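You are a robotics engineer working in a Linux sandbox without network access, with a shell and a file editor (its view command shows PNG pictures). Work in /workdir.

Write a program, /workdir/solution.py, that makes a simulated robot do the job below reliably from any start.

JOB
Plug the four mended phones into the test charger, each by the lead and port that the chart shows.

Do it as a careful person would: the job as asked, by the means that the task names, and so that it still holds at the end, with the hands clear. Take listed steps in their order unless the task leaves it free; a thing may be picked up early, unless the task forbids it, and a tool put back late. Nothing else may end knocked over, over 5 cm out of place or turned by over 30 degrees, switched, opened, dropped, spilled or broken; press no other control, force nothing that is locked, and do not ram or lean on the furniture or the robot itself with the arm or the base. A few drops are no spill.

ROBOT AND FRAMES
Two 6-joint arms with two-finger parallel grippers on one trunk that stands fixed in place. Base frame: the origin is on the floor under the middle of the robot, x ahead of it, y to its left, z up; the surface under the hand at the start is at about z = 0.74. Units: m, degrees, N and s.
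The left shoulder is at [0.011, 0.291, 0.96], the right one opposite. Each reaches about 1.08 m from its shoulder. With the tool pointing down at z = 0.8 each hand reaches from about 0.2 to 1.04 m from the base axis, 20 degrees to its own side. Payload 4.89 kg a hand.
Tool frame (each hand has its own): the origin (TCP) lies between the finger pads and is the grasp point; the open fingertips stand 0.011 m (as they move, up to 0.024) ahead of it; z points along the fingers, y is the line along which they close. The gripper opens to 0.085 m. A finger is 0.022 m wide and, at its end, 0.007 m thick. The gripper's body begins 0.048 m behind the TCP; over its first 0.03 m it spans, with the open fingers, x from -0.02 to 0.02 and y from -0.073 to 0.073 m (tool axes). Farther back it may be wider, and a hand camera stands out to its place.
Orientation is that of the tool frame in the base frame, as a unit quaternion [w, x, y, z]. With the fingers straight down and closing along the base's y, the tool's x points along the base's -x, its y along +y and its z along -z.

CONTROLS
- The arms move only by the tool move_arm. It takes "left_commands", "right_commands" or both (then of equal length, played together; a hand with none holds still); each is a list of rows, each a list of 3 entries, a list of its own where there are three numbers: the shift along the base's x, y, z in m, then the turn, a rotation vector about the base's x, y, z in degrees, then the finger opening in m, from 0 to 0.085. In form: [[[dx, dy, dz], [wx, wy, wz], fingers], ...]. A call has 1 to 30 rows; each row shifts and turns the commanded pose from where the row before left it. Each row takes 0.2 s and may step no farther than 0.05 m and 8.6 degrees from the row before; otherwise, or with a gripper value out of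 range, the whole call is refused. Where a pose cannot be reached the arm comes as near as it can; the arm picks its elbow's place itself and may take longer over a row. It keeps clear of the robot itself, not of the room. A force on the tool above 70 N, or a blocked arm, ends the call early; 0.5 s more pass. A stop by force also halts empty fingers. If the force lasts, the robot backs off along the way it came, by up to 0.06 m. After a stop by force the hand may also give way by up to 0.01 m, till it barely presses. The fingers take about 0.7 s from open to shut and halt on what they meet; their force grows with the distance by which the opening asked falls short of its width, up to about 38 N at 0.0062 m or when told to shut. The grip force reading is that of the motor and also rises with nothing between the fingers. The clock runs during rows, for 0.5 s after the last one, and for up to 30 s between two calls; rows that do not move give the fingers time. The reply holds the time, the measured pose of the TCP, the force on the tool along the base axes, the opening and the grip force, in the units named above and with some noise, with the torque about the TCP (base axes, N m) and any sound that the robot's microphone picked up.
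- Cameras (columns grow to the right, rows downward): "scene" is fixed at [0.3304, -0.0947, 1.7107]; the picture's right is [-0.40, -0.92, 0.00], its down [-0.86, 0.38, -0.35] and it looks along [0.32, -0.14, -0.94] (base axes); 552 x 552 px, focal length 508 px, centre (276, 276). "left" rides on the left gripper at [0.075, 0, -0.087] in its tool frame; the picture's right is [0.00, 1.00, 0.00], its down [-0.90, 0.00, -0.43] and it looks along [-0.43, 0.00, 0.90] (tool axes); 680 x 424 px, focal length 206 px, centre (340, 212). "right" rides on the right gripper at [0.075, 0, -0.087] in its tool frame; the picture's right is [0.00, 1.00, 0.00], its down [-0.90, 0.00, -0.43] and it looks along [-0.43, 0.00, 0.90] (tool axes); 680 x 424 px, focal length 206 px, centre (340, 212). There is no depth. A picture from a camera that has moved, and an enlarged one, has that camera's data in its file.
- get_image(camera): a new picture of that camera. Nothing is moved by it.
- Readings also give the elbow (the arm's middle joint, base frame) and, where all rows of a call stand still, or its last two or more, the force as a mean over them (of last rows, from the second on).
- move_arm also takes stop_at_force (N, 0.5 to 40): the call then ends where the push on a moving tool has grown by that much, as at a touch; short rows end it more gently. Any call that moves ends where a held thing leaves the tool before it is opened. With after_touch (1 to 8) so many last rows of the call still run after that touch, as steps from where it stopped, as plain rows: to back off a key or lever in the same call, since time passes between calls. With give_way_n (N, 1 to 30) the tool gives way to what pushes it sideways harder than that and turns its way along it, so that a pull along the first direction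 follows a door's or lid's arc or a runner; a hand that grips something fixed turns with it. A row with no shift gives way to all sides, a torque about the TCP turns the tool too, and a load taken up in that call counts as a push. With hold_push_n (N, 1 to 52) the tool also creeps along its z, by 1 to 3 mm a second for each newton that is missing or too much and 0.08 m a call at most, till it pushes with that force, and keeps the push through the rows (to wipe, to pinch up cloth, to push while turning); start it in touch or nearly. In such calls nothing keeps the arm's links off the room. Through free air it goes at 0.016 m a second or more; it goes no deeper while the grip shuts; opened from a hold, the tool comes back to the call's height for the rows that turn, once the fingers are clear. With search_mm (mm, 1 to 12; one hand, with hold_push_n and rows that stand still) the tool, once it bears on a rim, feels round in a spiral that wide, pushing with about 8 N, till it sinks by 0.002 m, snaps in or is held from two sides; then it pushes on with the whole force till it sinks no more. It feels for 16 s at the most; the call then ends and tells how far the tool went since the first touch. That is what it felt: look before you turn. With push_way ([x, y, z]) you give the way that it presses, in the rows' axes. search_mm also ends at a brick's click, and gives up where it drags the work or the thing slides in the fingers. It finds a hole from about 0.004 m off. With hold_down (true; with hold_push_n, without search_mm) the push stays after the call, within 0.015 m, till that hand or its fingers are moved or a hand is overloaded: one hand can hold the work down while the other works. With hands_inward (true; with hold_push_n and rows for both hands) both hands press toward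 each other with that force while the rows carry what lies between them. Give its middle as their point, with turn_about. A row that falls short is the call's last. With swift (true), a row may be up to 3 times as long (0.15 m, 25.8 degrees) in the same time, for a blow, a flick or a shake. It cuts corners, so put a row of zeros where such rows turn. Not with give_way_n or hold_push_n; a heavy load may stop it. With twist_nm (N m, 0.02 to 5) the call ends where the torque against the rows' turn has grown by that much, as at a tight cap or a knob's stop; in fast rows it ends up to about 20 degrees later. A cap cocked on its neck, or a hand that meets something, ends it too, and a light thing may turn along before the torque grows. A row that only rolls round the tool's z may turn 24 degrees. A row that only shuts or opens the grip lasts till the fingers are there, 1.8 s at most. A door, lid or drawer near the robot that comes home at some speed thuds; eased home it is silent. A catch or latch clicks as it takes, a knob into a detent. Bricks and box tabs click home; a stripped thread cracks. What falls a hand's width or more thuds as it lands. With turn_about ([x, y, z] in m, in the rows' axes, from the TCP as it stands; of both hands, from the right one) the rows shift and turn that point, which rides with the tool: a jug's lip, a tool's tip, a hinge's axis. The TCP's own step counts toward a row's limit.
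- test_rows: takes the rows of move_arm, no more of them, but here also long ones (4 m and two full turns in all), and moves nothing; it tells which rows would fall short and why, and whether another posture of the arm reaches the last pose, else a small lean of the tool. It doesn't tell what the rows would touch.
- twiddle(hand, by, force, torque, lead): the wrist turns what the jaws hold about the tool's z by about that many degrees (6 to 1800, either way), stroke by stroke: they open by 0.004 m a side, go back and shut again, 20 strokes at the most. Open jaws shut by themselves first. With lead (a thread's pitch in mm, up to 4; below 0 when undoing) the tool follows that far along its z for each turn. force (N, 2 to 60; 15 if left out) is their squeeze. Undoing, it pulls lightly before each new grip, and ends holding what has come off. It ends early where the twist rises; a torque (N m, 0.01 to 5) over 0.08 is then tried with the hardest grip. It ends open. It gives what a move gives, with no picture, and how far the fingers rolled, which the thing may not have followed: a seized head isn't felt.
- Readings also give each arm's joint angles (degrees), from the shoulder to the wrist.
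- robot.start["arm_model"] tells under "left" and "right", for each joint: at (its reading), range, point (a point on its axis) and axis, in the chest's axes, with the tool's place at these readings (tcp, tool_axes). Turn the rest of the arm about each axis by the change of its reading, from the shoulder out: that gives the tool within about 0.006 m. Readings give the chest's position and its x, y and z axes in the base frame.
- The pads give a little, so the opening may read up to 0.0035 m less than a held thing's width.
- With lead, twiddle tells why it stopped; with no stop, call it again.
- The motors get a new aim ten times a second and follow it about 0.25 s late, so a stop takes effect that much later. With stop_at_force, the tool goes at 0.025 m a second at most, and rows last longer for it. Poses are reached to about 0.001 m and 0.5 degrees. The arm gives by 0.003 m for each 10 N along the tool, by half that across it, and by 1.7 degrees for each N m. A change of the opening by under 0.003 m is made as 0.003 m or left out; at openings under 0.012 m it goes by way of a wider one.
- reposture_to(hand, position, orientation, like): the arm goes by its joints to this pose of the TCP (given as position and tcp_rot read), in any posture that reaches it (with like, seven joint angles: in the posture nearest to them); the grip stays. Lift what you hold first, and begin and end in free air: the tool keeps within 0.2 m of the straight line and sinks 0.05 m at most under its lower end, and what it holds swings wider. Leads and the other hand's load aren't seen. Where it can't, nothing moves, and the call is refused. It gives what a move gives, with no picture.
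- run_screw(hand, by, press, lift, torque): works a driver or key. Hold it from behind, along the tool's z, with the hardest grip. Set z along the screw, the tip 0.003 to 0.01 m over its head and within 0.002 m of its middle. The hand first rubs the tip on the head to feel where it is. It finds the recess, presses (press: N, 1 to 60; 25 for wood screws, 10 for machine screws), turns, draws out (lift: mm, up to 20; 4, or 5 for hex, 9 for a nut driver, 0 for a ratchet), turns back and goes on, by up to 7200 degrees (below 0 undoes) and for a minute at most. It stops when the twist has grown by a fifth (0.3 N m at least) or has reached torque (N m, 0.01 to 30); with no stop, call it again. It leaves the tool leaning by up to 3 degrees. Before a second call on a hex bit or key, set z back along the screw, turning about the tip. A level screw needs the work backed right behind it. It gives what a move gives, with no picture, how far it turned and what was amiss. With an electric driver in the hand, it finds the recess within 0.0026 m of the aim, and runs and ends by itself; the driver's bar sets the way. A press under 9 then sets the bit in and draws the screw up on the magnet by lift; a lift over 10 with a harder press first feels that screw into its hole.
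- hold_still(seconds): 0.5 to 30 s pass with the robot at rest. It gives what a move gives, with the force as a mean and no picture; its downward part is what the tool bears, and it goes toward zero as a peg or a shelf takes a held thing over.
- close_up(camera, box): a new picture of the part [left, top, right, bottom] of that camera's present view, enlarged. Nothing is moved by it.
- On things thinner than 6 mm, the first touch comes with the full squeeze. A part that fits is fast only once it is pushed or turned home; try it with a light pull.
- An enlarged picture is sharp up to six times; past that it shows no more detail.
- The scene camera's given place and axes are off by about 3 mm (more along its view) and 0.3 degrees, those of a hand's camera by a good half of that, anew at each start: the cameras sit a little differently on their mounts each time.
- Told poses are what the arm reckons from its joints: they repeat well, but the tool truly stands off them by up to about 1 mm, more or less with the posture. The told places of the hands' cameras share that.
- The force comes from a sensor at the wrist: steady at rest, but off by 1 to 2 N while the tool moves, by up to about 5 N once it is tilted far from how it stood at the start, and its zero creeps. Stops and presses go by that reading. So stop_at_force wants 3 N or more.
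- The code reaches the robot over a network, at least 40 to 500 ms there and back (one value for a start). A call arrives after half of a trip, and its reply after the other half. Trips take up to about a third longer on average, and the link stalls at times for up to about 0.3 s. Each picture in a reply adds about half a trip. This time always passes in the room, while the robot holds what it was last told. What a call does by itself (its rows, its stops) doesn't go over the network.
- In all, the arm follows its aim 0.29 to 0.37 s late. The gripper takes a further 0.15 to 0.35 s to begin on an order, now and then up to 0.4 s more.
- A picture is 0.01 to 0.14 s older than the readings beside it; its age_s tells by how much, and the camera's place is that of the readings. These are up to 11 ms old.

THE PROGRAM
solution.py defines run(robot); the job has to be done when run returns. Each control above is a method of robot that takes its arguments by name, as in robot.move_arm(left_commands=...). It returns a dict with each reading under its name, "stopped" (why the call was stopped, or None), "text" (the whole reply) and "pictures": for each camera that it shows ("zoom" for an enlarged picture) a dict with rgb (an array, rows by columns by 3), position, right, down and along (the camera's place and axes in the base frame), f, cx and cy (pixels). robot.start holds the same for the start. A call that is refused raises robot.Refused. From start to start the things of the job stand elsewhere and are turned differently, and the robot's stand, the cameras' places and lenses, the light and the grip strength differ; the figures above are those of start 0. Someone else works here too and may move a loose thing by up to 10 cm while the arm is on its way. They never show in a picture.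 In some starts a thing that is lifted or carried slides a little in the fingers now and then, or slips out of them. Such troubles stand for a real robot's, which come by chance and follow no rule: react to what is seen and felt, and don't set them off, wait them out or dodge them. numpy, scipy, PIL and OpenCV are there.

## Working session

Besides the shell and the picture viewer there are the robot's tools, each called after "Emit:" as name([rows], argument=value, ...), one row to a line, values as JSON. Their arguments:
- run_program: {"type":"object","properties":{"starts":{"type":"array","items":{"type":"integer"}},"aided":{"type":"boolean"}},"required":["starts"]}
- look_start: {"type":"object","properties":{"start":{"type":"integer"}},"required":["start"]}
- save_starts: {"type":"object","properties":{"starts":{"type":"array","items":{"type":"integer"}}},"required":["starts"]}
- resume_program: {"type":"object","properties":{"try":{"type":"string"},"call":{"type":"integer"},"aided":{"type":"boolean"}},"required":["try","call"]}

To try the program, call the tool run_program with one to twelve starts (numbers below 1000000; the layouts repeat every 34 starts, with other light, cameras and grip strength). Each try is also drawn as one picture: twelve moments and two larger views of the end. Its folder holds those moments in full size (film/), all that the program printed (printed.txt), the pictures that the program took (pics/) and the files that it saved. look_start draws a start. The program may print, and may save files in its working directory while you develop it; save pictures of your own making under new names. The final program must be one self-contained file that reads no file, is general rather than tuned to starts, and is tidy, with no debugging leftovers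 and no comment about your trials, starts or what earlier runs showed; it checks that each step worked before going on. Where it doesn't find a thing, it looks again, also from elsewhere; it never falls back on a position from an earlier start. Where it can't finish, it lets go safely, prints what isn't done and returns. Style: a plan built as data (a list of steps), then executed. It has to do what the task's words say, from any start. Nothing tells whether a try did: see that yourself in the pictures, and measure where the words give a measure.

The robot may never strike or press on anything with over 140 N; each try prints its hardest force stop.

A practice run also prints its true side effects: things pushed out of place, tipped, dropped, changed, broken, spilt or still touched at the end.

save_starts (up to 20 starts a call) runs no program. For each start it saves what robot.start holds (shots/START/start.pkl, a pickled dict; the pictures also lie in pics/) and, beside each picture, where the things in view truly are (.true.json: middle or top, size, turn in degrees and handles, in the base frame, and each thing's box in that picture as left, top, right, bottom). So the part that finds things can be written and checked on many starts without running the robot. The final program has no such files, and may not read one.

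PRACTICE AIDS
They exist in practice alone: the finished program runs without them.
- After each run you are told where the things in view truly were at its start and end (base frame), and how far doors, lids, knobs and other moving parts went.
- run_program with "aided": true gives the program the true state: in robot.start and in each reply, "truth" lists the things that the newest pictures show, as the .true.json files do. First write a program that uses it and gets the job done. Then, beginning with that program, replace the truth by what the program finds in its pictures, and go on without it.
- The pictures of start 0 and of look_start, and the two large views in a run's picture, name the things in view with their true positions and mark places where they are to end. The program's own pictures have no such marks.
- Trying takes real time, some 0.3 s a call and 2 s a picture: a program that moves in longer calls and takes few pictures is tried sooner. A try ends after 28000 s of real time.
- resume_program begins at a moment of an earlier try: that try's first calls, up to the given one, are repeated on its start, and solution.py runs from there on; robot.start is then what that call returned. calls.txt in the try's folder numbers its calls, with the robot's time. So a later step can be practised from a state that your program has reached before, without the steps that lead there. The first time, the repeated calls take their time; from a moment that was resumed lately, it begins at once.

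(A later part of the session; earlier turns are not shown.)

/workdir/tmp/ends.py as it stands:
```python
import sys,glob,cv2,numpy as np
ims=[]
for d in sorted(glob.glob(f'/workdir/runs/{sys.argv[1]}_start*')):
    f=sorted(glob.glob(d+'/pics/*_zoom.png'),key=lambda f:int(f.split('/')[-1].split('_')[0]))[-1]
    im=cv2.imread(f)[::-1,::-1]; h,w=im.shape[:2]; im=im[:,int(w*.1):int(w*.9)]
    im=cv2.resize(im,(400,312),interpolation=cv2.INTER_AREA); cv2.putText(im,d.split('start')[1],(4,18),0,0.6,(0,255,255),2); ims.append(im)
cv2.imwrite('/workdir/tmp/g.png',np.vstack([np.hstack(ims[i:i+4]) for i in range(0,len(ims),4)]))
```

View /workdir/tmp/g.png

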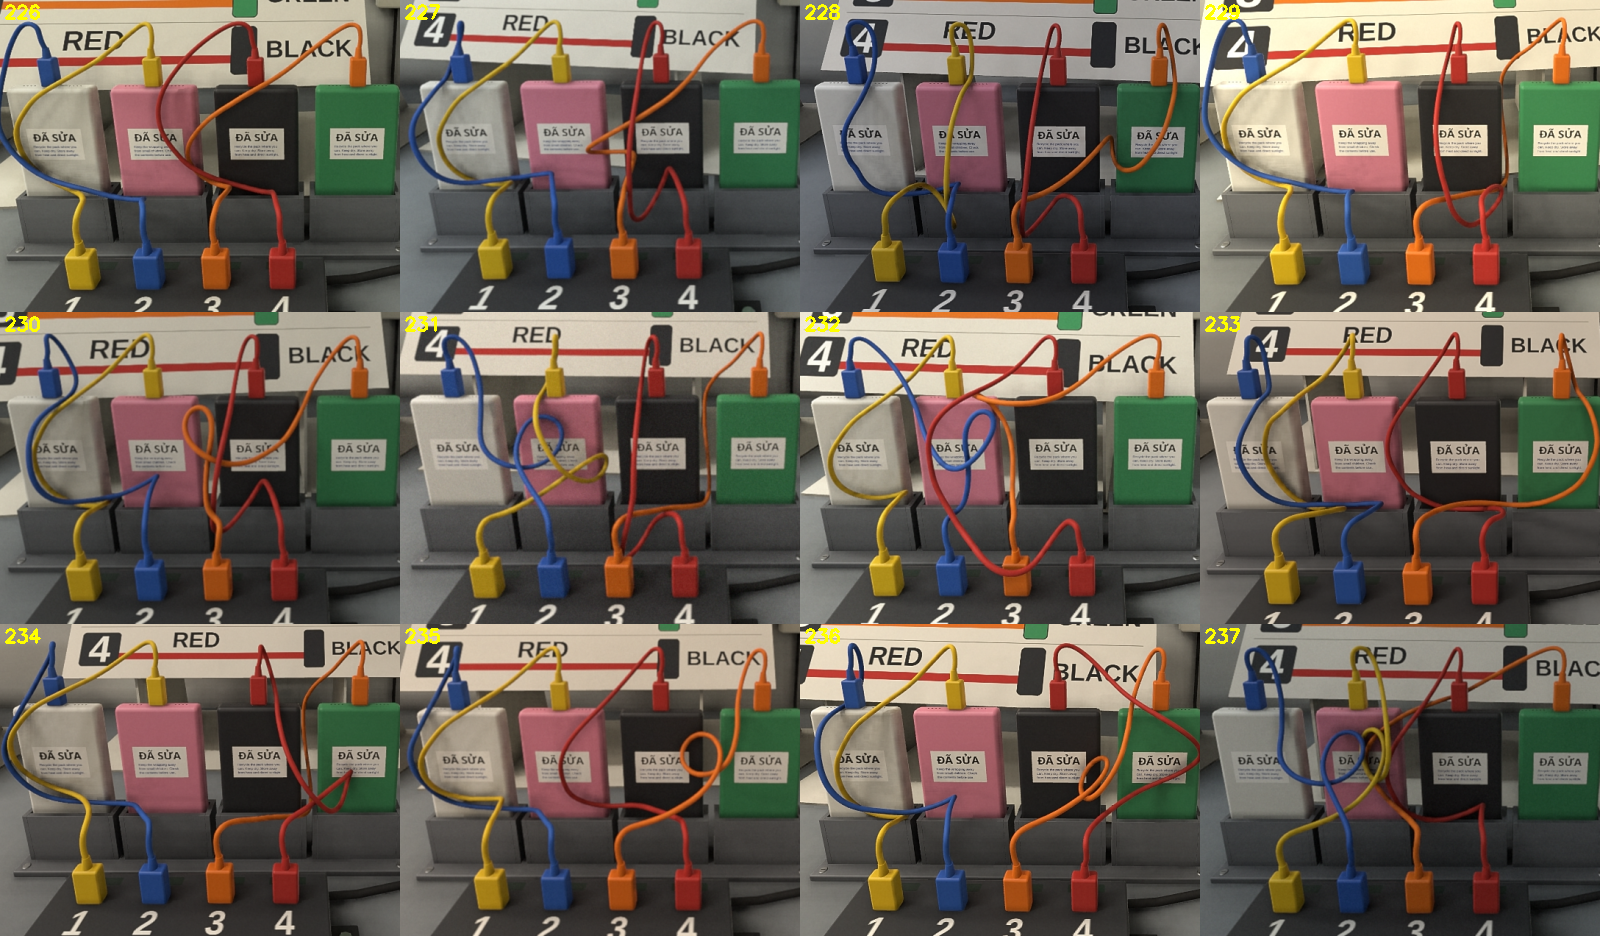

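Emit:
run_program(starts=[204,205,206,207,208,209,210,211,212,213,214,215])

```text
start 204: the program ran to its end; ended at 1203 s after 551 calls; force stops 0; side effects: none; picture: runs/042_start204/film.png
truly, at the start (base frame, m): yellow lead middle [0.534, -0.126, 0.743]; wide yellow plug middle [0.627, -0.091, 0.744], turned -80.0 degrees; slim yellow plug middle [0.636, -0.139, 0.744], turned -86.0 degrees; blue lead middle [0.534, -0.196, 0.742]; wide blue plug middle [0.636, -0.194, 0.744], turned -104.0 degrees; slim blue plug middle [0.624, -0.243, 0.744], turned -104.0 degrees; orange lead middle [0.483, -0.274, 0.742]; wide orange plug middle [0.584, -0.284, 0.744], turned -110.0 degrees; slim orange plug middle [0.566, -0.331, 0.744], turned -110.0 degrees; red lead middle [0.644, 0.032, 0.742]; wide red plug middle [0.741, 0.064, 0.744], turned -86.0 degrees; slim red plug middle [0.744, 0.014, 0.744], turned -86.0 degrees; bridge contact middle [0.556, 0.121, 0.755], turned -90.0 degrees; plus contact middle [0.622, 0.121, 0.755], turned -90.0 degrees; minus contact middle [0.556, 0.169, 0.755], turned -90.0 degrees; heat sensor middle [0.686, 0.115, 0.755], turned -90.0 degrees
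truly, at the end (base frame, m): yellow lead middle [0.783, -0.071, 0.857]; wide yellow plug middle [0.726, -0.099, 0.789], turned 90.0 degrees; slim yellow plug middle [0.803, -0.124, 0.899], turned 90.0 degrees; blue lead middle [0.777, -0.066, 0.852]; wide blue plug middle [0.726, -0.143, 0.789], turned 90.0 degrees; slim blue plug middle [0.803, -0.042, 0.899], turned 90.0 degrees; orange lead middle [0.778, -0.207, 0.866]; wide orange plug middle [0.726, -0.187, 0.789], turned 90.0 degrees; slim orange plug middle [0.803, -0.288, 0.899], turned 89.0 degrees; red lead middle [0.766, -0.209, 0.852]; wide red plug middle [0.726, -0.231, 0.788], turned 91.0 degrees; slim red plug middle [0.803, -0.206, 0.899], turned -87.0 degrees; black phone middle [0.803, -0.206, 0.816], turned -90.0 degrees; green phone middle [0.803, -0.288, 0.816], turned -90.0 degrees; pink phone middle [0.803, -0.124, 0.816], turned -90.0 degrees; white phone middle [0.803, -0.042, 0.816], turned -90.0 degrees

start 205: the program ran to its end; ended at 1011 s after 391 calls; force stops 0; side effects: none; picture: runs/042_start205/film.png
truly, at the start (base frame, m): yellow lead middle [0.618, -0.088, 0.744]; wide yellow plug middle [0.718, -0.072, 0.745], turned -94.0 degrees; slim yellow plug middle [0.713, -0.122, 0.744], turned -96.0 degrees; blue lead middle [0.659, -0.188, 0.742]; wide blue plug middle [0.76, -0.174, 0.744], turned -96.0 degrees; slim blue plug middle [0.754, -0.224, 0.744], turned -96.0 degrees; orange lead middle [0.679, -0.391, 0.742]; wide orange plug middle [0.771, -0.347, 0.744], turned -79.0 degrees; slim orange plug middle [0.78, -0.397, 0.744], turned -79.0 degrees; red lead middle [0.653, -0.041, 0.742]; wide red plug middle [0.738, 0.016,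 0.744], turned -70.0 degrees; slim red plug middle [0.755, -0.031, 0.744], turned -71.0 degrees; bridge contact middle [0.656, 0.121, 0.755], turned -90.0 degrees; minus contact middle [0.656, 0.169, 0.755], turned -90.0 degrees; plus contact middle [0.722, 0.121, 0.755], turned -90.0 degrees; bridge contact middle [0.722, 0.169, 0.755], turned -90.0 degrees
truly, at the end (base frame, m): yellow lead middle [0.884, -0.07, 0.854]; wide yellow plug middle [0.826, -0.099, 0.789], turned 90.0 degrees; slim yellow plug middle [0.903, -0.123, 0.899], turned 90.0 degrees; blue lead middle [0.875, -0.079, 0.853]; wide blue plug middle [0.826, -0.143, 0.789], turned 91.0 degrees; slim blue plug middle [0.903, -0.042, 0.899], turned 91.0 degrees; orange lead middle [0.907, -0.24, 0.852]; wide orange plug middle [0.826, -0.186, 0.789], turned 90.0 degrees; slim orange plug middle [0.903, -0.287, 0.899], turned 92.0 degrees; red lead middle [0.874, -0.214, 0.85]; wide red plug middle [0.826, -0.231, 0.788], turned 90.0 degrees; slim red plug middle [0.903, -0.205, 0.899], turned 90.0 degrees; black phone middle [0.903, -0.206, 0.816], turned -90.0 degrees; green phone middle [0.903, -0.288, 0.816], turned -90.0 degrees; pink phone middle [0.903, -0.124, 0.816], turned -90.0 degrees; white phone middle [0.903, -0.042, 0.816], turned -90.0 degrees

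start 206: the program ran to its end; ended at 1256 s after 460 calls; force stops 0; side effects: none; picture: runs/042_start206/film.png
truly, at the start (base frame, m): yellow lead middle [0.643, -0.157, 0.742]; wide yellow plug middle [0.742, -0.134, 0.744], turned -91.0 degrees; slim yellow plug middle [0.741, -0.184, 0.744], turned -91.0 degrees; blue lead middle [0.627, -0.251, 0.742]; wide blue plug middle [0.728, -0.235, 0.744], turned -95.0 degrees; slim blue plug middle [0.723, -0.284, 0.744], turned -95.0 degrees; orange lead middle [0.667, -0.474, 0.742]; wide orange plug middle [0.746, -0.41, 0.744], turned -65.0 degrees; slim orange plug middle [0.767, -0.455, 0.744], turned -65.0 degrees; red lead middle [0.636, -0.032, 0.742]; wide red plug middle [0.733, -0.001, 0.744], turned -87.0 degrees; slim red plug middle [0.736, -0.051, 0.744], turned -87.0 degrees; bridge contact middle [0.656, 0.071, 0.755], turned -90.0 degrees; minus contact middle [0.656, 0.119, 0.755], turned -90.0 degrees; plus contact middle [0.722, 0.071, 0.755], turned -90.0 degrees; bridge contact middle [0.722, 0.119, 0.755], turned -90.0 degrees
truly, at the end (base frame, m): yellow lead middle [0.885, -0.121, 0.854]; wide yellow plug middle [0.826, -0.148, 0.789], turned 90.0 degrees; slim yellow plug middle [0.903, -0.173, 0.899], turned 91.0 degrees; blue lead middle [0.875, -0.132, 0.854]; wide blue plug middle [0.826, -0.192, 0.788], turned 90.0 degrees; slim blue plug middle [0.903, -0.092, 0.899], turned 90.0 degrees; orange lead middle [0.905, -0.291, 0.851]; wide orange plug middle [0.826, -0.236, 0.789], turned 90.0 degrees; slim orange plug middle [0.903, -0.338, 0.899], turned 90.0 degrees; red lead middle [0.862, -0.252, 0.844]; wide red plug middle [0.826,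 -0.281, 0.788], turned 89.0 degrees; slim red plug middle [0.903, -0.256, 0.899], turned 90.0 degrees; black phone middle [0.903, -0.256, 0.816], turned -90.0 degrees; green phone middle [0.903, -0.338, 0.816], turned -90.0 degrees; pink phone middle [0.903, -0.174, 0.816], turned -90.0 degrees; white phone middle [0.903, -0.092, 0.816], turned -90.0 degrees
Mishap: the plug sits askew in the fingers.

start 207: the program ran to its end; ended at 1033 s after 424 calls; force stops 0; side effects: none; picture: runs/042_start207/film.png
truly, at the start (base frame, m): yellow lead middle [0.52, -0.226, 0.742]; wide yellow plug middle [0.592, -0.154, 0.744], turned -60.0 degrees; slim yellow plug middle [0.617, -0.198, 0.744], turned -60.0 degrees; blue lead middle [0.55, -0.325, 0.743]; wide blue plug middle [0.637, -0.268, 0.744], turned -76.0 degrees; slim blue plug middle [0.65, -0.317, 0.744], turned -76.0 degrees; orange lead middle [0.467, -0.384, 0.741]; wide orange plug middle [0.559, -0.342, 0.744], turned -80.0 degrees; slim orange plug middle [0.568, -0.391, 0.744], turned -80.0 degrees; red lead middle [0.47, -0.059, 0.742]; wide red plug middle [0.568, -0.033, 0.744], turned -90.0 degrees; slim red plug middle [0.568, -0.083, 0.744], turned -90.0 degrees; bridge contact middle [0.556, 0.071, 0.755], turned -90.0 degrees; plus contact middle [0.622, 0.071, 0.755], turned -90.0 degrees; minus contact middle [0.556, 0.119, 0.755], turned -90.0 degrees; bridge contact middle [0.622, 0.119, 0.755], turned -90.0 degrees
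truly, at the end (base frame, m): yellow lead middle [0.786, -0.14, 0.851]; wide yellow plug middle [0.726, -0.149, 0.789], turned 90.0 degrees; slim yellow plug middle [0.803, -0.174, 0.899], turned 92.0 degrees; blue lead middle [0.776, -0.139, 0.849]; wide blue plug middle [0.726, -0.193, 0.789], turned 89.0 degrees; slim blue plug middle [0.803, -0.092, 0.899], turned 90.0 degrees; orange lead middle [0.795, -0.293, 0.883]; wide orange plug middle [0.726, -0.237, 0.789], turned 89.0 degrees; slim orange plug middle [0.803, -0.338, 0.899], turned 90.0 degrees; red lead middle [0.756, -0.244, 0.849]; wide red plug middle [0.726, -0.281, 0.789], turned 90.0 degrees; slim red plug middle [0.803, -0.256, 0.899], turned -91.0 degrees; black phone middle [0.803, -0.256, 0.816], turned -90.0 degrees; green phone middle [0.803, -0.338, 0.816], turned -90.0 degrees; pink phone middle [0.803, -0.174, 0.816], turned -90.0 degrees; white phone middle [0.803, -0.092, 0.816], turned -90.0 degrees

start 208: the program ran to its end; ended at 950 s after 410 calls; force stops 0; side effects: none; picture: runs/042_start208/film.png
truly, at the start (base frame, m): yellow lead middle [0.632, -0.096, 0.742]; wide yellow plug middle [0.732, -0.079, 0.744], turned -95.0 degrees; slim yellow plug middle [0.728, -0.129, 0.744], turned -95.0 degrees; blue lead middle [0.664, -0.194, 0.742]; wide blue plug middle [0.765, -0.191, 0.744], turned -102.0 degrees; slim blue plug middle [0.754, -0.239, 0.744], turned -102.0 degrees; orange lead middle [0.65, -0.347, 0.742]; wide orange plug middle [0.751, -0.332, 0.744], turned -96.0 degrees; slim orange plug middle [0.745, -0.382, 0.744], turned -96.0 degrees; red lead middle [0.554, 0.042, 0.741]; wide red plug middle [0.653, 0.021,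 0.744], turned -116.0 degrees; slim red plug middle [0.632, -0.023, 0.744], turned -116.0 degrees; minus contact middle [0.656, 0.169, 0.755], turned -90.0 degrees; bridge contact middle [0.656, 0.121, 0.755], turned -90.0 degrees; bridge contact middle [0.722, 0.169, 0.755], turned -90.0 degrees; plus contact middle [0.722, 0.121, 0.755], turned -90.0 degrees
truly, at the end (base frame, m): yellow lead middle [0.884, -0.074, 0.855]; wide yellow plug middle [0.826, -0.099, 0.789], turned 91.0 degrees; slim yellow plug middle [0.903, -0.124, 0.899], turned 90.0 degrees; blue lead middle [0.877, -0.067, 0.852]; wide blue plug middle [0.826, -0.143, 0.789], turned 90.0 degrees; slim blue plug middle [0.903, -0.042, 0.899], turned 90.0 degrees; orange lead middle [0.878, -0.205, 0.868]; wide orange plug middle [0.826, -0.187, 0.789], turned 91.0 degrees; slim orange plug middle [0.903, -0.288, 0.899], turned 89.0 degrees; red lead middle [0.868, -0.201, 0.85]; wide red plug middle [0.826, -0.231, 0.789], turned 90.0 degrees; slim red plug middle [0.903, -0.206, 0.899], turned 89.0 degrees; black phone middle [0.903, -0.206, 0.816], turned -90.0 degrees; green phone middle [0.903, -0.288, 0.816], turned -90.0 degrees; pink phone middle [0.903, -0.124, 0.816], turned -90.0 degrees; white phone middle [0.903, -0.042, 0.816], turned -90.0 degrees

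start 209: the program ran to its end; ended at 1239 s after 498 calls; force stops 0; side effects: none; picture: runs/042_start209/film.png
truly, at the start (base frame, m): yellow lead middle [0.64, -0.153, 0.742]; wide yellow plug middle [0.728, -0.135, 0.744], turned -95.0 degrees; slim yellow plug middle [0.746, -0.16, 0.744], turned -84.0 degrees; blue lead middle [0.647, -0.262, 0.742]; wide blue plug middle [0.745, -0.235, 0.744], turned -89.0 degrees; slim blue plug middle [0.746, -0.285, 0.744], turned -89.0 degrees; orange lead middle [0.619, -0.401, 0.742]; wide orange plug middle [0.705, -0.347, 0.744], turned -72.0 degrees; slim orange plug middle [0.72, -0.395, 0.744], turned -72.0 degrees; red lead middle [0.686, -0.059, 0.742]; wide red plug middle [0.764, 0.004, 0.744], turned -63.0 degrees; slim red plug middle [0.787, -0.039, 0.744], turned -70.0 degrees; bridge contact middle [0.656, 0.071, 0.755], turned -90.0 degrees; minus contact middle [0.656, 0.119, 0.755], turned -90.0 degrees; plus contact middle [0.722, 0.071, 0.755], turned -90.0 degrees; bridge contact middle [0.722, 0.119, 0.755], turned -90.0 degrees
truly, at the end (base frame, m): yellow lead middle [0.882, -0.121, 0.856]; wide yellow plug middle [0.826, -0.149, 0.788], turned 90.0 degrees; slim yellow plug middle [0.903, -0.174, 0.899], turned 91.0 degrees; blue lead middle [0.877, -0.129, 0.858]; wide blue plug middle [0.826, -0.193, 0.789], turned 90.0 degrees; slim blue plug middle [0.903, -0.092, 0.899], turned 90.0 degrees; orange lead middle [0.905, -0.294, 0.85]; wide orange plug middle [0.826, -0.236, 0.788], turned 90.0 degrees; slim orange plug middle [0.903, -0.337, 0.899], turned 90.0 degrees; red lead middle [0.88, -0.312, 0.861]; wide red plug middle [0.827, -0.281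, 0.789], turned -90.0 degrees; slim red plug middle [0.903, -0.256, 0.899], turned -89.0 degrees; black phone middle [0.903, -0.256, 0.816], turned -90.0 degrees; green phone middle [0.903, -0.338, 0.816], turned -90.0 degrees; pink phone middle [0.903, -0.174, 0.816], turned -90.0 degrees; white phone middle [0.903, -0.092, 0.816], turned -90.0 degrees
Mishap: the plug sits askew in the fingers.
Mishap: stopped in row 2 (right hand): the held thing left the tool; the commanded pose is now the measured one.

start 210: the program ran to its end; ended at 949 s after 382 calls; force stops 0; side effects: none; picture: runs/042_start210/film.png
truly, at the start (base frame, m): yellow lead middle [0.609, -0.093, 0.745]; wide yellow plug middle [0.71, -0.062, 0.745], turned -84.0 degrees; slim yellow plug middle [0.705, -0.111, 0.745], turned -84.0 degrees; blue lead middle [0.65, -0.14, 0.742]; wide blue plug middle [0.751, -0.158, 0.744], turned -115.0 degrees; slim blue plug middle [0.729, -0.203, 0.744], turned -116.0 degrees; orange lead middle [0.694, -0.404, 0.742]; wide orange plug middle [0.757, -0.325, 0.744], turned -53.0 degrees; slim orange plug middle [0.787, -0.365, 0.744], turned -53.0 degrees; red lead middle [0.641, -0.032, 0.742]; wide red plug middle [0.716, 0.039, 0.744], turned -61.0 degrees; slim red plug middle [0.739, -0.006, 0.744], turned -61.0 degrees; bridge contact middle [0.656, 0.121, 0.755], turned -90.0 degrees; minus contact middle [0.656, 0.169, 0.755], turned -90.0 degrees; plus contact middle [0.722, 0.121, 0.755], turned -90.0 degrees; bridge contact middle [0.722, 0.169, 0.755], turned -90.0 degrees
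truly, at the end (base frame, m): yellow lead middle [0.88, -0.074, 0.852]; wide yellow plug middle [0.826, -0.099, 0.789], turned 90.0 degrees; slim yellow plug middle [0.903, -0.124, 0.899], turned 91.0 degrees; blue lead middle [0.876, -0.081, 0.852]; wide blue plug middle [0.826, -0.143, 0.789], turned 91.0 degrees; slim blue plug middle [0.903, -0.042, 0.899], turned 90.0 degrees; orange lead middle [0.904, -0.242, 0.849]; wide orange plug middle [0.826, -0.187, 0.788], turned 90.0 degrees; slim orange plug middle [0.903, -0.288, 0.899], turned 90.0 degrees; red lead middle [0.873, -0.24, 0.854]; wide red plug middle [0.826, -0.231, 0.788], turned 89.0 degrees; slim red plug middle [0.903, -0.206, 0.899], turned 89.0 degrees; black phone middle [0.903, -0.206, 0.816], turned -90.0 degrees; green phone middle [0.903, -0.288, 0.816], turned -90.0 degrees; pink phone middle [0.903, -0.124, 0.816], turned -90.0 degrees; white phone middle [0.903, -0.042, 0.816], turned -90.0 degrees

start 211: the program ran to its end; ended at 1236 s after 452 calls; force stops 0; side effects: none; picture: runs/042_start211/film.png
truly, at the start (base frame, m): yellow lead middle [0.629, -0.163, 0.743]; wide yellow plug middle [0.709, -0.101, 0.744], turned -67.0 degrees; slim yellow plug middle [0.729, -0.147, 0.744], turned -67.0 degrees; blue lead middle [0.635, -0.209, 0.743]; wide blue plug middle [0.745, -0.218, 0.744], turned -103.0 degrees; slim blue plug middle [0.714, -0.258, 0.744], turned -107.0 degrees; orange lead middle [0.615, -0.38, 0.742]; wide orange plug middle [0.705, -0.334, 0.744], turned -77.0 degrees; slim orange plug middle [0.716, -0.383, 0.744], turned -77.0 degrees; red lead middle [0.691, 0.0, 0.742]; wide red plug middle [0.797, 0.0, 0.744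], turned -117.0 degrees; slim red plug middle [0.774, -0.044, 0.744], turned -117.0 degrees; minus contact middle [0.656, 0.119, 0.755], turned -90.0 degrees; bridge contact middle [0.656, 0.071, 0.755], turned -90.0 degrees; bridge contact middle [0.722, 0.119, 0.755], turned -90.0 degrees; plus contact middle [0.722, 0.071, 0.755], turned -90.0 degrees
truly, at the end (base frame, m): yellow lead middle [0.886, -0.129, 0.853]; wide yellow plug middle [0.826, -0.149, 0.788], turned 90.0 degrees; slim yellow plug middle [0.903, -0.174, 0.899], turned 91.0 degrees; blue lead middle [0.864, -0.142, 0.85]; wide blue plug middle [0.826, -0.193, 0.788], turned 90.0 degrees; slim blue plug middle [0.903, -0.092, 0.899], turned 89.0 degrees; orange lead middle [0.869, -0.318, 0.846]; wide orange plug middle [0.826, -0.237, 0.789], turned -90.0 degrees; slim orange plug middle [0.903, -0.338, 0.899], turned -90.0 degrees; red lead middle [0.868, -0.268, 0.847]; wide red plug middle [0.826, -0.281, 0.788], turned 90.0 degrees; slim red plug middle [0.903, -0.256, 0.899], turned -90.0 degrees; black phone middle [0.903, -0.256, 0.816], turned -90.0 degrees; green phone middle [0.903, -0.338, 0.816], turned -90.0 degrees; pink phone middle [0.903, -0.174, 0.816], turned -90.0 degrees; white phone middle [0.903, -0.092, 0.816], turned -90.0 degrees
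Mishap: the plug sits askew in the fingers.

start 212: the program ran to its end; ended at 844 s after 375 calls; force stops 0; side effects: none; picture: runs/042_start212/film.png
truly, at the start (base frame, m): yellow lead middle [0.666, -0.162, 0.742]; wide yellow plug middle [0.741, -0.094, 0.744], turned -63.0 degrees; slim yellow plug middle [0.765, -0.138, 0.744], turned -62.0 degrees; blue lead middle [0.649, -0.197, 0.744]; wide blue plug middle [0.75, -0.202, 0.745], turned -107.0 degrees; slim blue plug middle [0.736, -0.249, 0.744], turned -105.0 degrees; orange lead middle [0.654, -0.362, 0.742]; wide orange plug middle [0.756, -0.363, 0.744], turned -105.0 degrees; slim orange plug middle [0.743, -0.412, 0.744], turned -105.0 degrees; red lead middle [0.708, 0.004, 0.742]; wide red plug middle [0.806, 0.033, 0.744], turned -88.0 degrees; slim red plug middle [0.808, -0.017, 0.744], turned -88.0 degrees; bridge contact middle [0.656, 0.121, 0.755], turned -90.0 degrees; minus contact middle [0.656, 0.169, 0.755], turned -90.0 degrees; plus contact middle [0.722, 0.121, 0.755], turned -90.0 degrees; bridge contact middle [0.722, 0.169, 0.755], turned -90.0 degrees
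truly, at the end (base frame, m): yellow lead middle [0.879, -0.137, 0.86]; wide yellow plug middle [0.826, -0.099, 0.788], turned 89.0 degrees; slim yellow plug middle [0.903, -0.124, 0.899], turned 90.0 degrees; blue lead middle [0.883, -0.062, 0.847]; wide blue plug middle [0.826, -0.143, 0.788], turned 90.0 degrees; slim blue plug middle [0.903, -0.042, 0.899], turned 90.0 degrees; orange lead middle [0.876, -0.207, 0.868]; wide orange plug middle [0.826, -0.187, 0.788], turned 90.0 degrees; slim orange plug middle [0.903, -0.288, 0.899], turned 89.0 degrees; red lead middle [0.877, -0.183, 0.85]; wide red plug middle [0.826, -0.231, 0.788], turned 90.0 degrees; slim red plug middle [0.903, -0.206, 0.899], turned 91.0 degrees; black phone middle [0.903, -0.206, 0.816], turned -90.0 degrees; green phone middle [0.903, -0.288, 0.816], turned -90.0 degrees; pink phone middle [0.903, -0.124, 0.816], turned -90.0 degrees; white phone middle [0.903, -0.042, 0.816], turned -90.0 degrees

start 213: the program ran to its end; ended at 1247 s after 563 calls; force stops 0; side effects: none; picture: runs/042_start213/film.png
truly, at the start (base frame, m): yellow lead middle [0.538, -0.055, 0.742]; wide yellow plug middle [0.639, -0.053, 0.744], turned -103.0 degrees; slim yellow plug middle [0.628, -0.102, 0.744], turned -103.0 degrees; blue lead middle [0.567, -0.173, 0.742]; wide blue plug middle [0.669, -0.172, 0.744], turned -104.0 degrees; slim blue plug middle [0.657, -0.221, 0.744], turned -104.0 degrees; orange lead middle [0.473, -0.289, 0.742]; wide orange plug middle [0.575, -0.289, 0.744], turned -105.0 degrees; slim orange plug middle [0.562, -0.338, 0.744], turned -105.0 degrees; red lead middle [0.502, 0.05, 0.742]; wide red plug middle [0.603, 0.045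, 0.744], turned -107.0 degrees; slim red plug middle [0.588, -0.003, 0.744], turned -107.0 degrees; bridge contact middle [0.556, 0.121, 0.755], turned -90.0 degrees; plus contact middle [0.622, 0.121, 0.755], turned -90.0 degrees; minus contact middle [0.556, 0.169, 0.755], turned -90.0 degrees; heat sensor middle [0.686, 0.115, 0.755], turned -90.0 degrees
truly, at the end (base frame, m): yellow lead middle [0.783, -0.071, 0.856]; wide yellow plug middle [0.726, -0.099, 0.789], turned 90.0 degrees; slim yellow plug middle [0.803, -0.124, 0.899], turned 91.0 degrees; blue lead middle [0.777, -0.07, 0.86]; wide blue plug middle [0.726, -0.143, 0.789], turned 90.0 degrees; slim blue plug middle [0.803, -0.042, 0.899], turned 90.0 degrees; orange lead middle [0.778, -0.207, 0.866]; wide orange plug middle [0.726, -0.187, 0.789], turned 90.0 degrees; slim orange plug middle [0.803, -0.288, 0.899], turned 90.0 degrees; red lead middle [0.766, -0.209, 0.852]; wide red plug middle [0.726, -0.231, 0.789], turned 90.0 degrees; slim red plug middle [0.803, -0.206, 0.899], turned -90.0 degrees; black phone middle [0.803, -0.206, 0.816], turned -90.0 degrees; green phone middle [0.803, -0.288, 0.816], turned -90.0 degrees; pink phone middle [0.803, -0.124, 0.816], turned -90.0 degrees; white phone middle [0.803, -0.041, 0.816], turned -90.0 degrees

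start 214: the program ran to its end; ended at 1076 s after 483 calls; force stops 0; side effects: none; picture: runs/042_start214/film.png
truly, at the start (base frame, m): yellow lead middle [0.614, -0.112, 0.743]; wide yellow plug middle [0.718, -0.151, 0.744], turned -122.0 degrees; slim yellow plug middle [0.671, -0.185, 0.744], turned -120.0 degrees; blue lead middle [0.658, -0.228, 0.742]; wide blue plug middle [0.762, -0.223, 0.744], turned -106.0 degrees; slim blue plug middle [0.748, -0.271, 0.744], turned -106.0 degrees; orange lead middle [0.702, -0.434, 0.742]; wide orange plug middle [0.802, -0.416, 0.744], turned -94.0 degrees; slim orange plug middle [0.799, -0.466, 0.744], turned -94.0 degrees; red lead middle [0.604, -0.079, 0.743]; wide red plug middle [0.696, -0.045, 0.744], turned -86.0 degrees; slim red plug middle [0.708, -0.102, 0.745], turned -91.0 degrees; bridge contact middle [0.656, 0.071, 0.755], turned -90.0 degrees; minus contact middle [0.656, 0.119, 0.755], turned -90.0 degrees; plus contact middle [0.722, 0.071, 0.755], turned -90.0 degrees; green phone middle [0.903, -0.338, 0.816], turned -90.0 degrees
truly, at the end (base frame, m): yellow lead middle [0.885, -0.118, 0.857]; wide yellow plug middle [0.826, -0.149, 0.789], turned 91.0 degrees; slim yellow plug middle [0.903, -0.174, 0.899], turned 90.0 degrees; blue lead middle [0.882, -0.112, 0.846]; wide blue plug middle [0.826, -0.193, 0.788], turned 90.0 degrees; slim blue plug middle [0.903, -0.092, 0.899], turned -91.0 degrees; orange lead middle [0.904, -0.294, 0.85]; wide orange plug middle [0.826, -0.237, 0.789], turned 90.0 degrees; slim orange plug middle [0.903, -0.338, 0.899], turned 90.0 degrees; red lead middle [0.878, -0.295, 0.862]; wide red plug middle [0.826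, -0.281, 0.789], turned -90.0 degrees; slim red plug middle [0.903, -0.256, 0.899], turned 90.0 degrees; black phone middle [0.903, -0.256, 0.816], turned -90.0 degrees; green phone middle [0.903, -0.338, 0.816], turned -90.0 degrees; pink phone middle [0.903, -0.174, 0.816], turned -90.0 degrees; white phone middle [0.903, -0.092, 0.816], turned -90.0 degrees
Mishap: stopped in row 4 (right hand): the held thing left the tool; the commanded pose is now the measured one.

start 215: the program ran to its end; ended at 1601 s after 745 calls; force stops 0; side effects: none; picture: runs/042_start215/film.png
truly, at the start (base frame, m): yellow lead middle [0.656, -0.059, 0.742]; wide yellow plug middle [0.757, -0.047, 0.744], turned -97.0 degrees; slim yellow plug middle [0.751, -0.096, 0.744], turned -97.0 degrees; blue lead middle [0.654, -0.206, 0.742]; wide blue plug middle [0.756, -0.198, 0.744], turned -100.0 degrees; slim blue plug middle [0.747, -0.247, 0.744], turned -100.0 degrees; orange lead middle [0.637, -0.341, 0.742]; wide orange plug middle [0.739, -0.343, 0.744], turned -106.0 degrees; slim orange plug middle [0.725, -0.391, 0.744], turned -106.0 degrees; red lead middle [0.616, 0.032, 0.742]; wide red plug middle [0.715, 0.056, 0.744], turned -91.0 degrees; slim red plug middle [0.715, 0.006, 0.744], turned -91.0 degrees; bridge contact middle [0.656, 0.121, 0.755], turned -90.0 degrees; minus contact middle [0.656, 0.169, 0.755], turned -90.0 degrees; plus contact middle [0.722, 0.121, 0.755], turned -90.0 degrees; bridge contact middle [0.722, 0.169, 0.755], turned -90.0 degrees
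truly, at the end (base frame, m): yellow lead middle [0.885, -0.073, 0.853]; wide yellow plug middle [0.826, -0.099, 0.789], turned 90.0 degrees; slim yellow plug middle [0.903, -0.124, 0.899], turned 91.0 degrees; blue lead middle [0.882, -0.085, 0.844]; wide blue plug middle [0.826, -0.143, 0.788], turned 90.0 degrees; slim blue plug middle [0.903, -0.042, 0.899], turned 90.0 degrees; orange lead middle [0.867, -0.208, 0.861]; wide orange plug middle [0.826, -0.187, 0.789], turned 90.0 degrees; slim orange plug middle [0.903, -0.288, 0.899], turned 90.0 degrees; red lead middle [0.864, -0.2, 0.85]; wide red plug middle [0.826, -0.231, 0.789], turned 90.0 degrees; slim red plug middle [0.903, -0.206, 0.899], turned 87.0 degrees; black phone middle [0.903, -0.206, 0.816], turned -90.0 degrees; green phone middle [0.903, -0.288, 0.816], turned -90.0 degrees; pink phone middle [0.903, -0.124, 0.816], turned -90.0 degrees; white phone middle [0.903, -0.042, 0.816], turned -90.0 degrees
Mishap: the fingers did not get the plug by its sides.
```

```bash
cd /workdir && python3 tmp/ends.py 042 && cmp solution.py runs/042_start215/solution.py && echo same
```

```text
same
```

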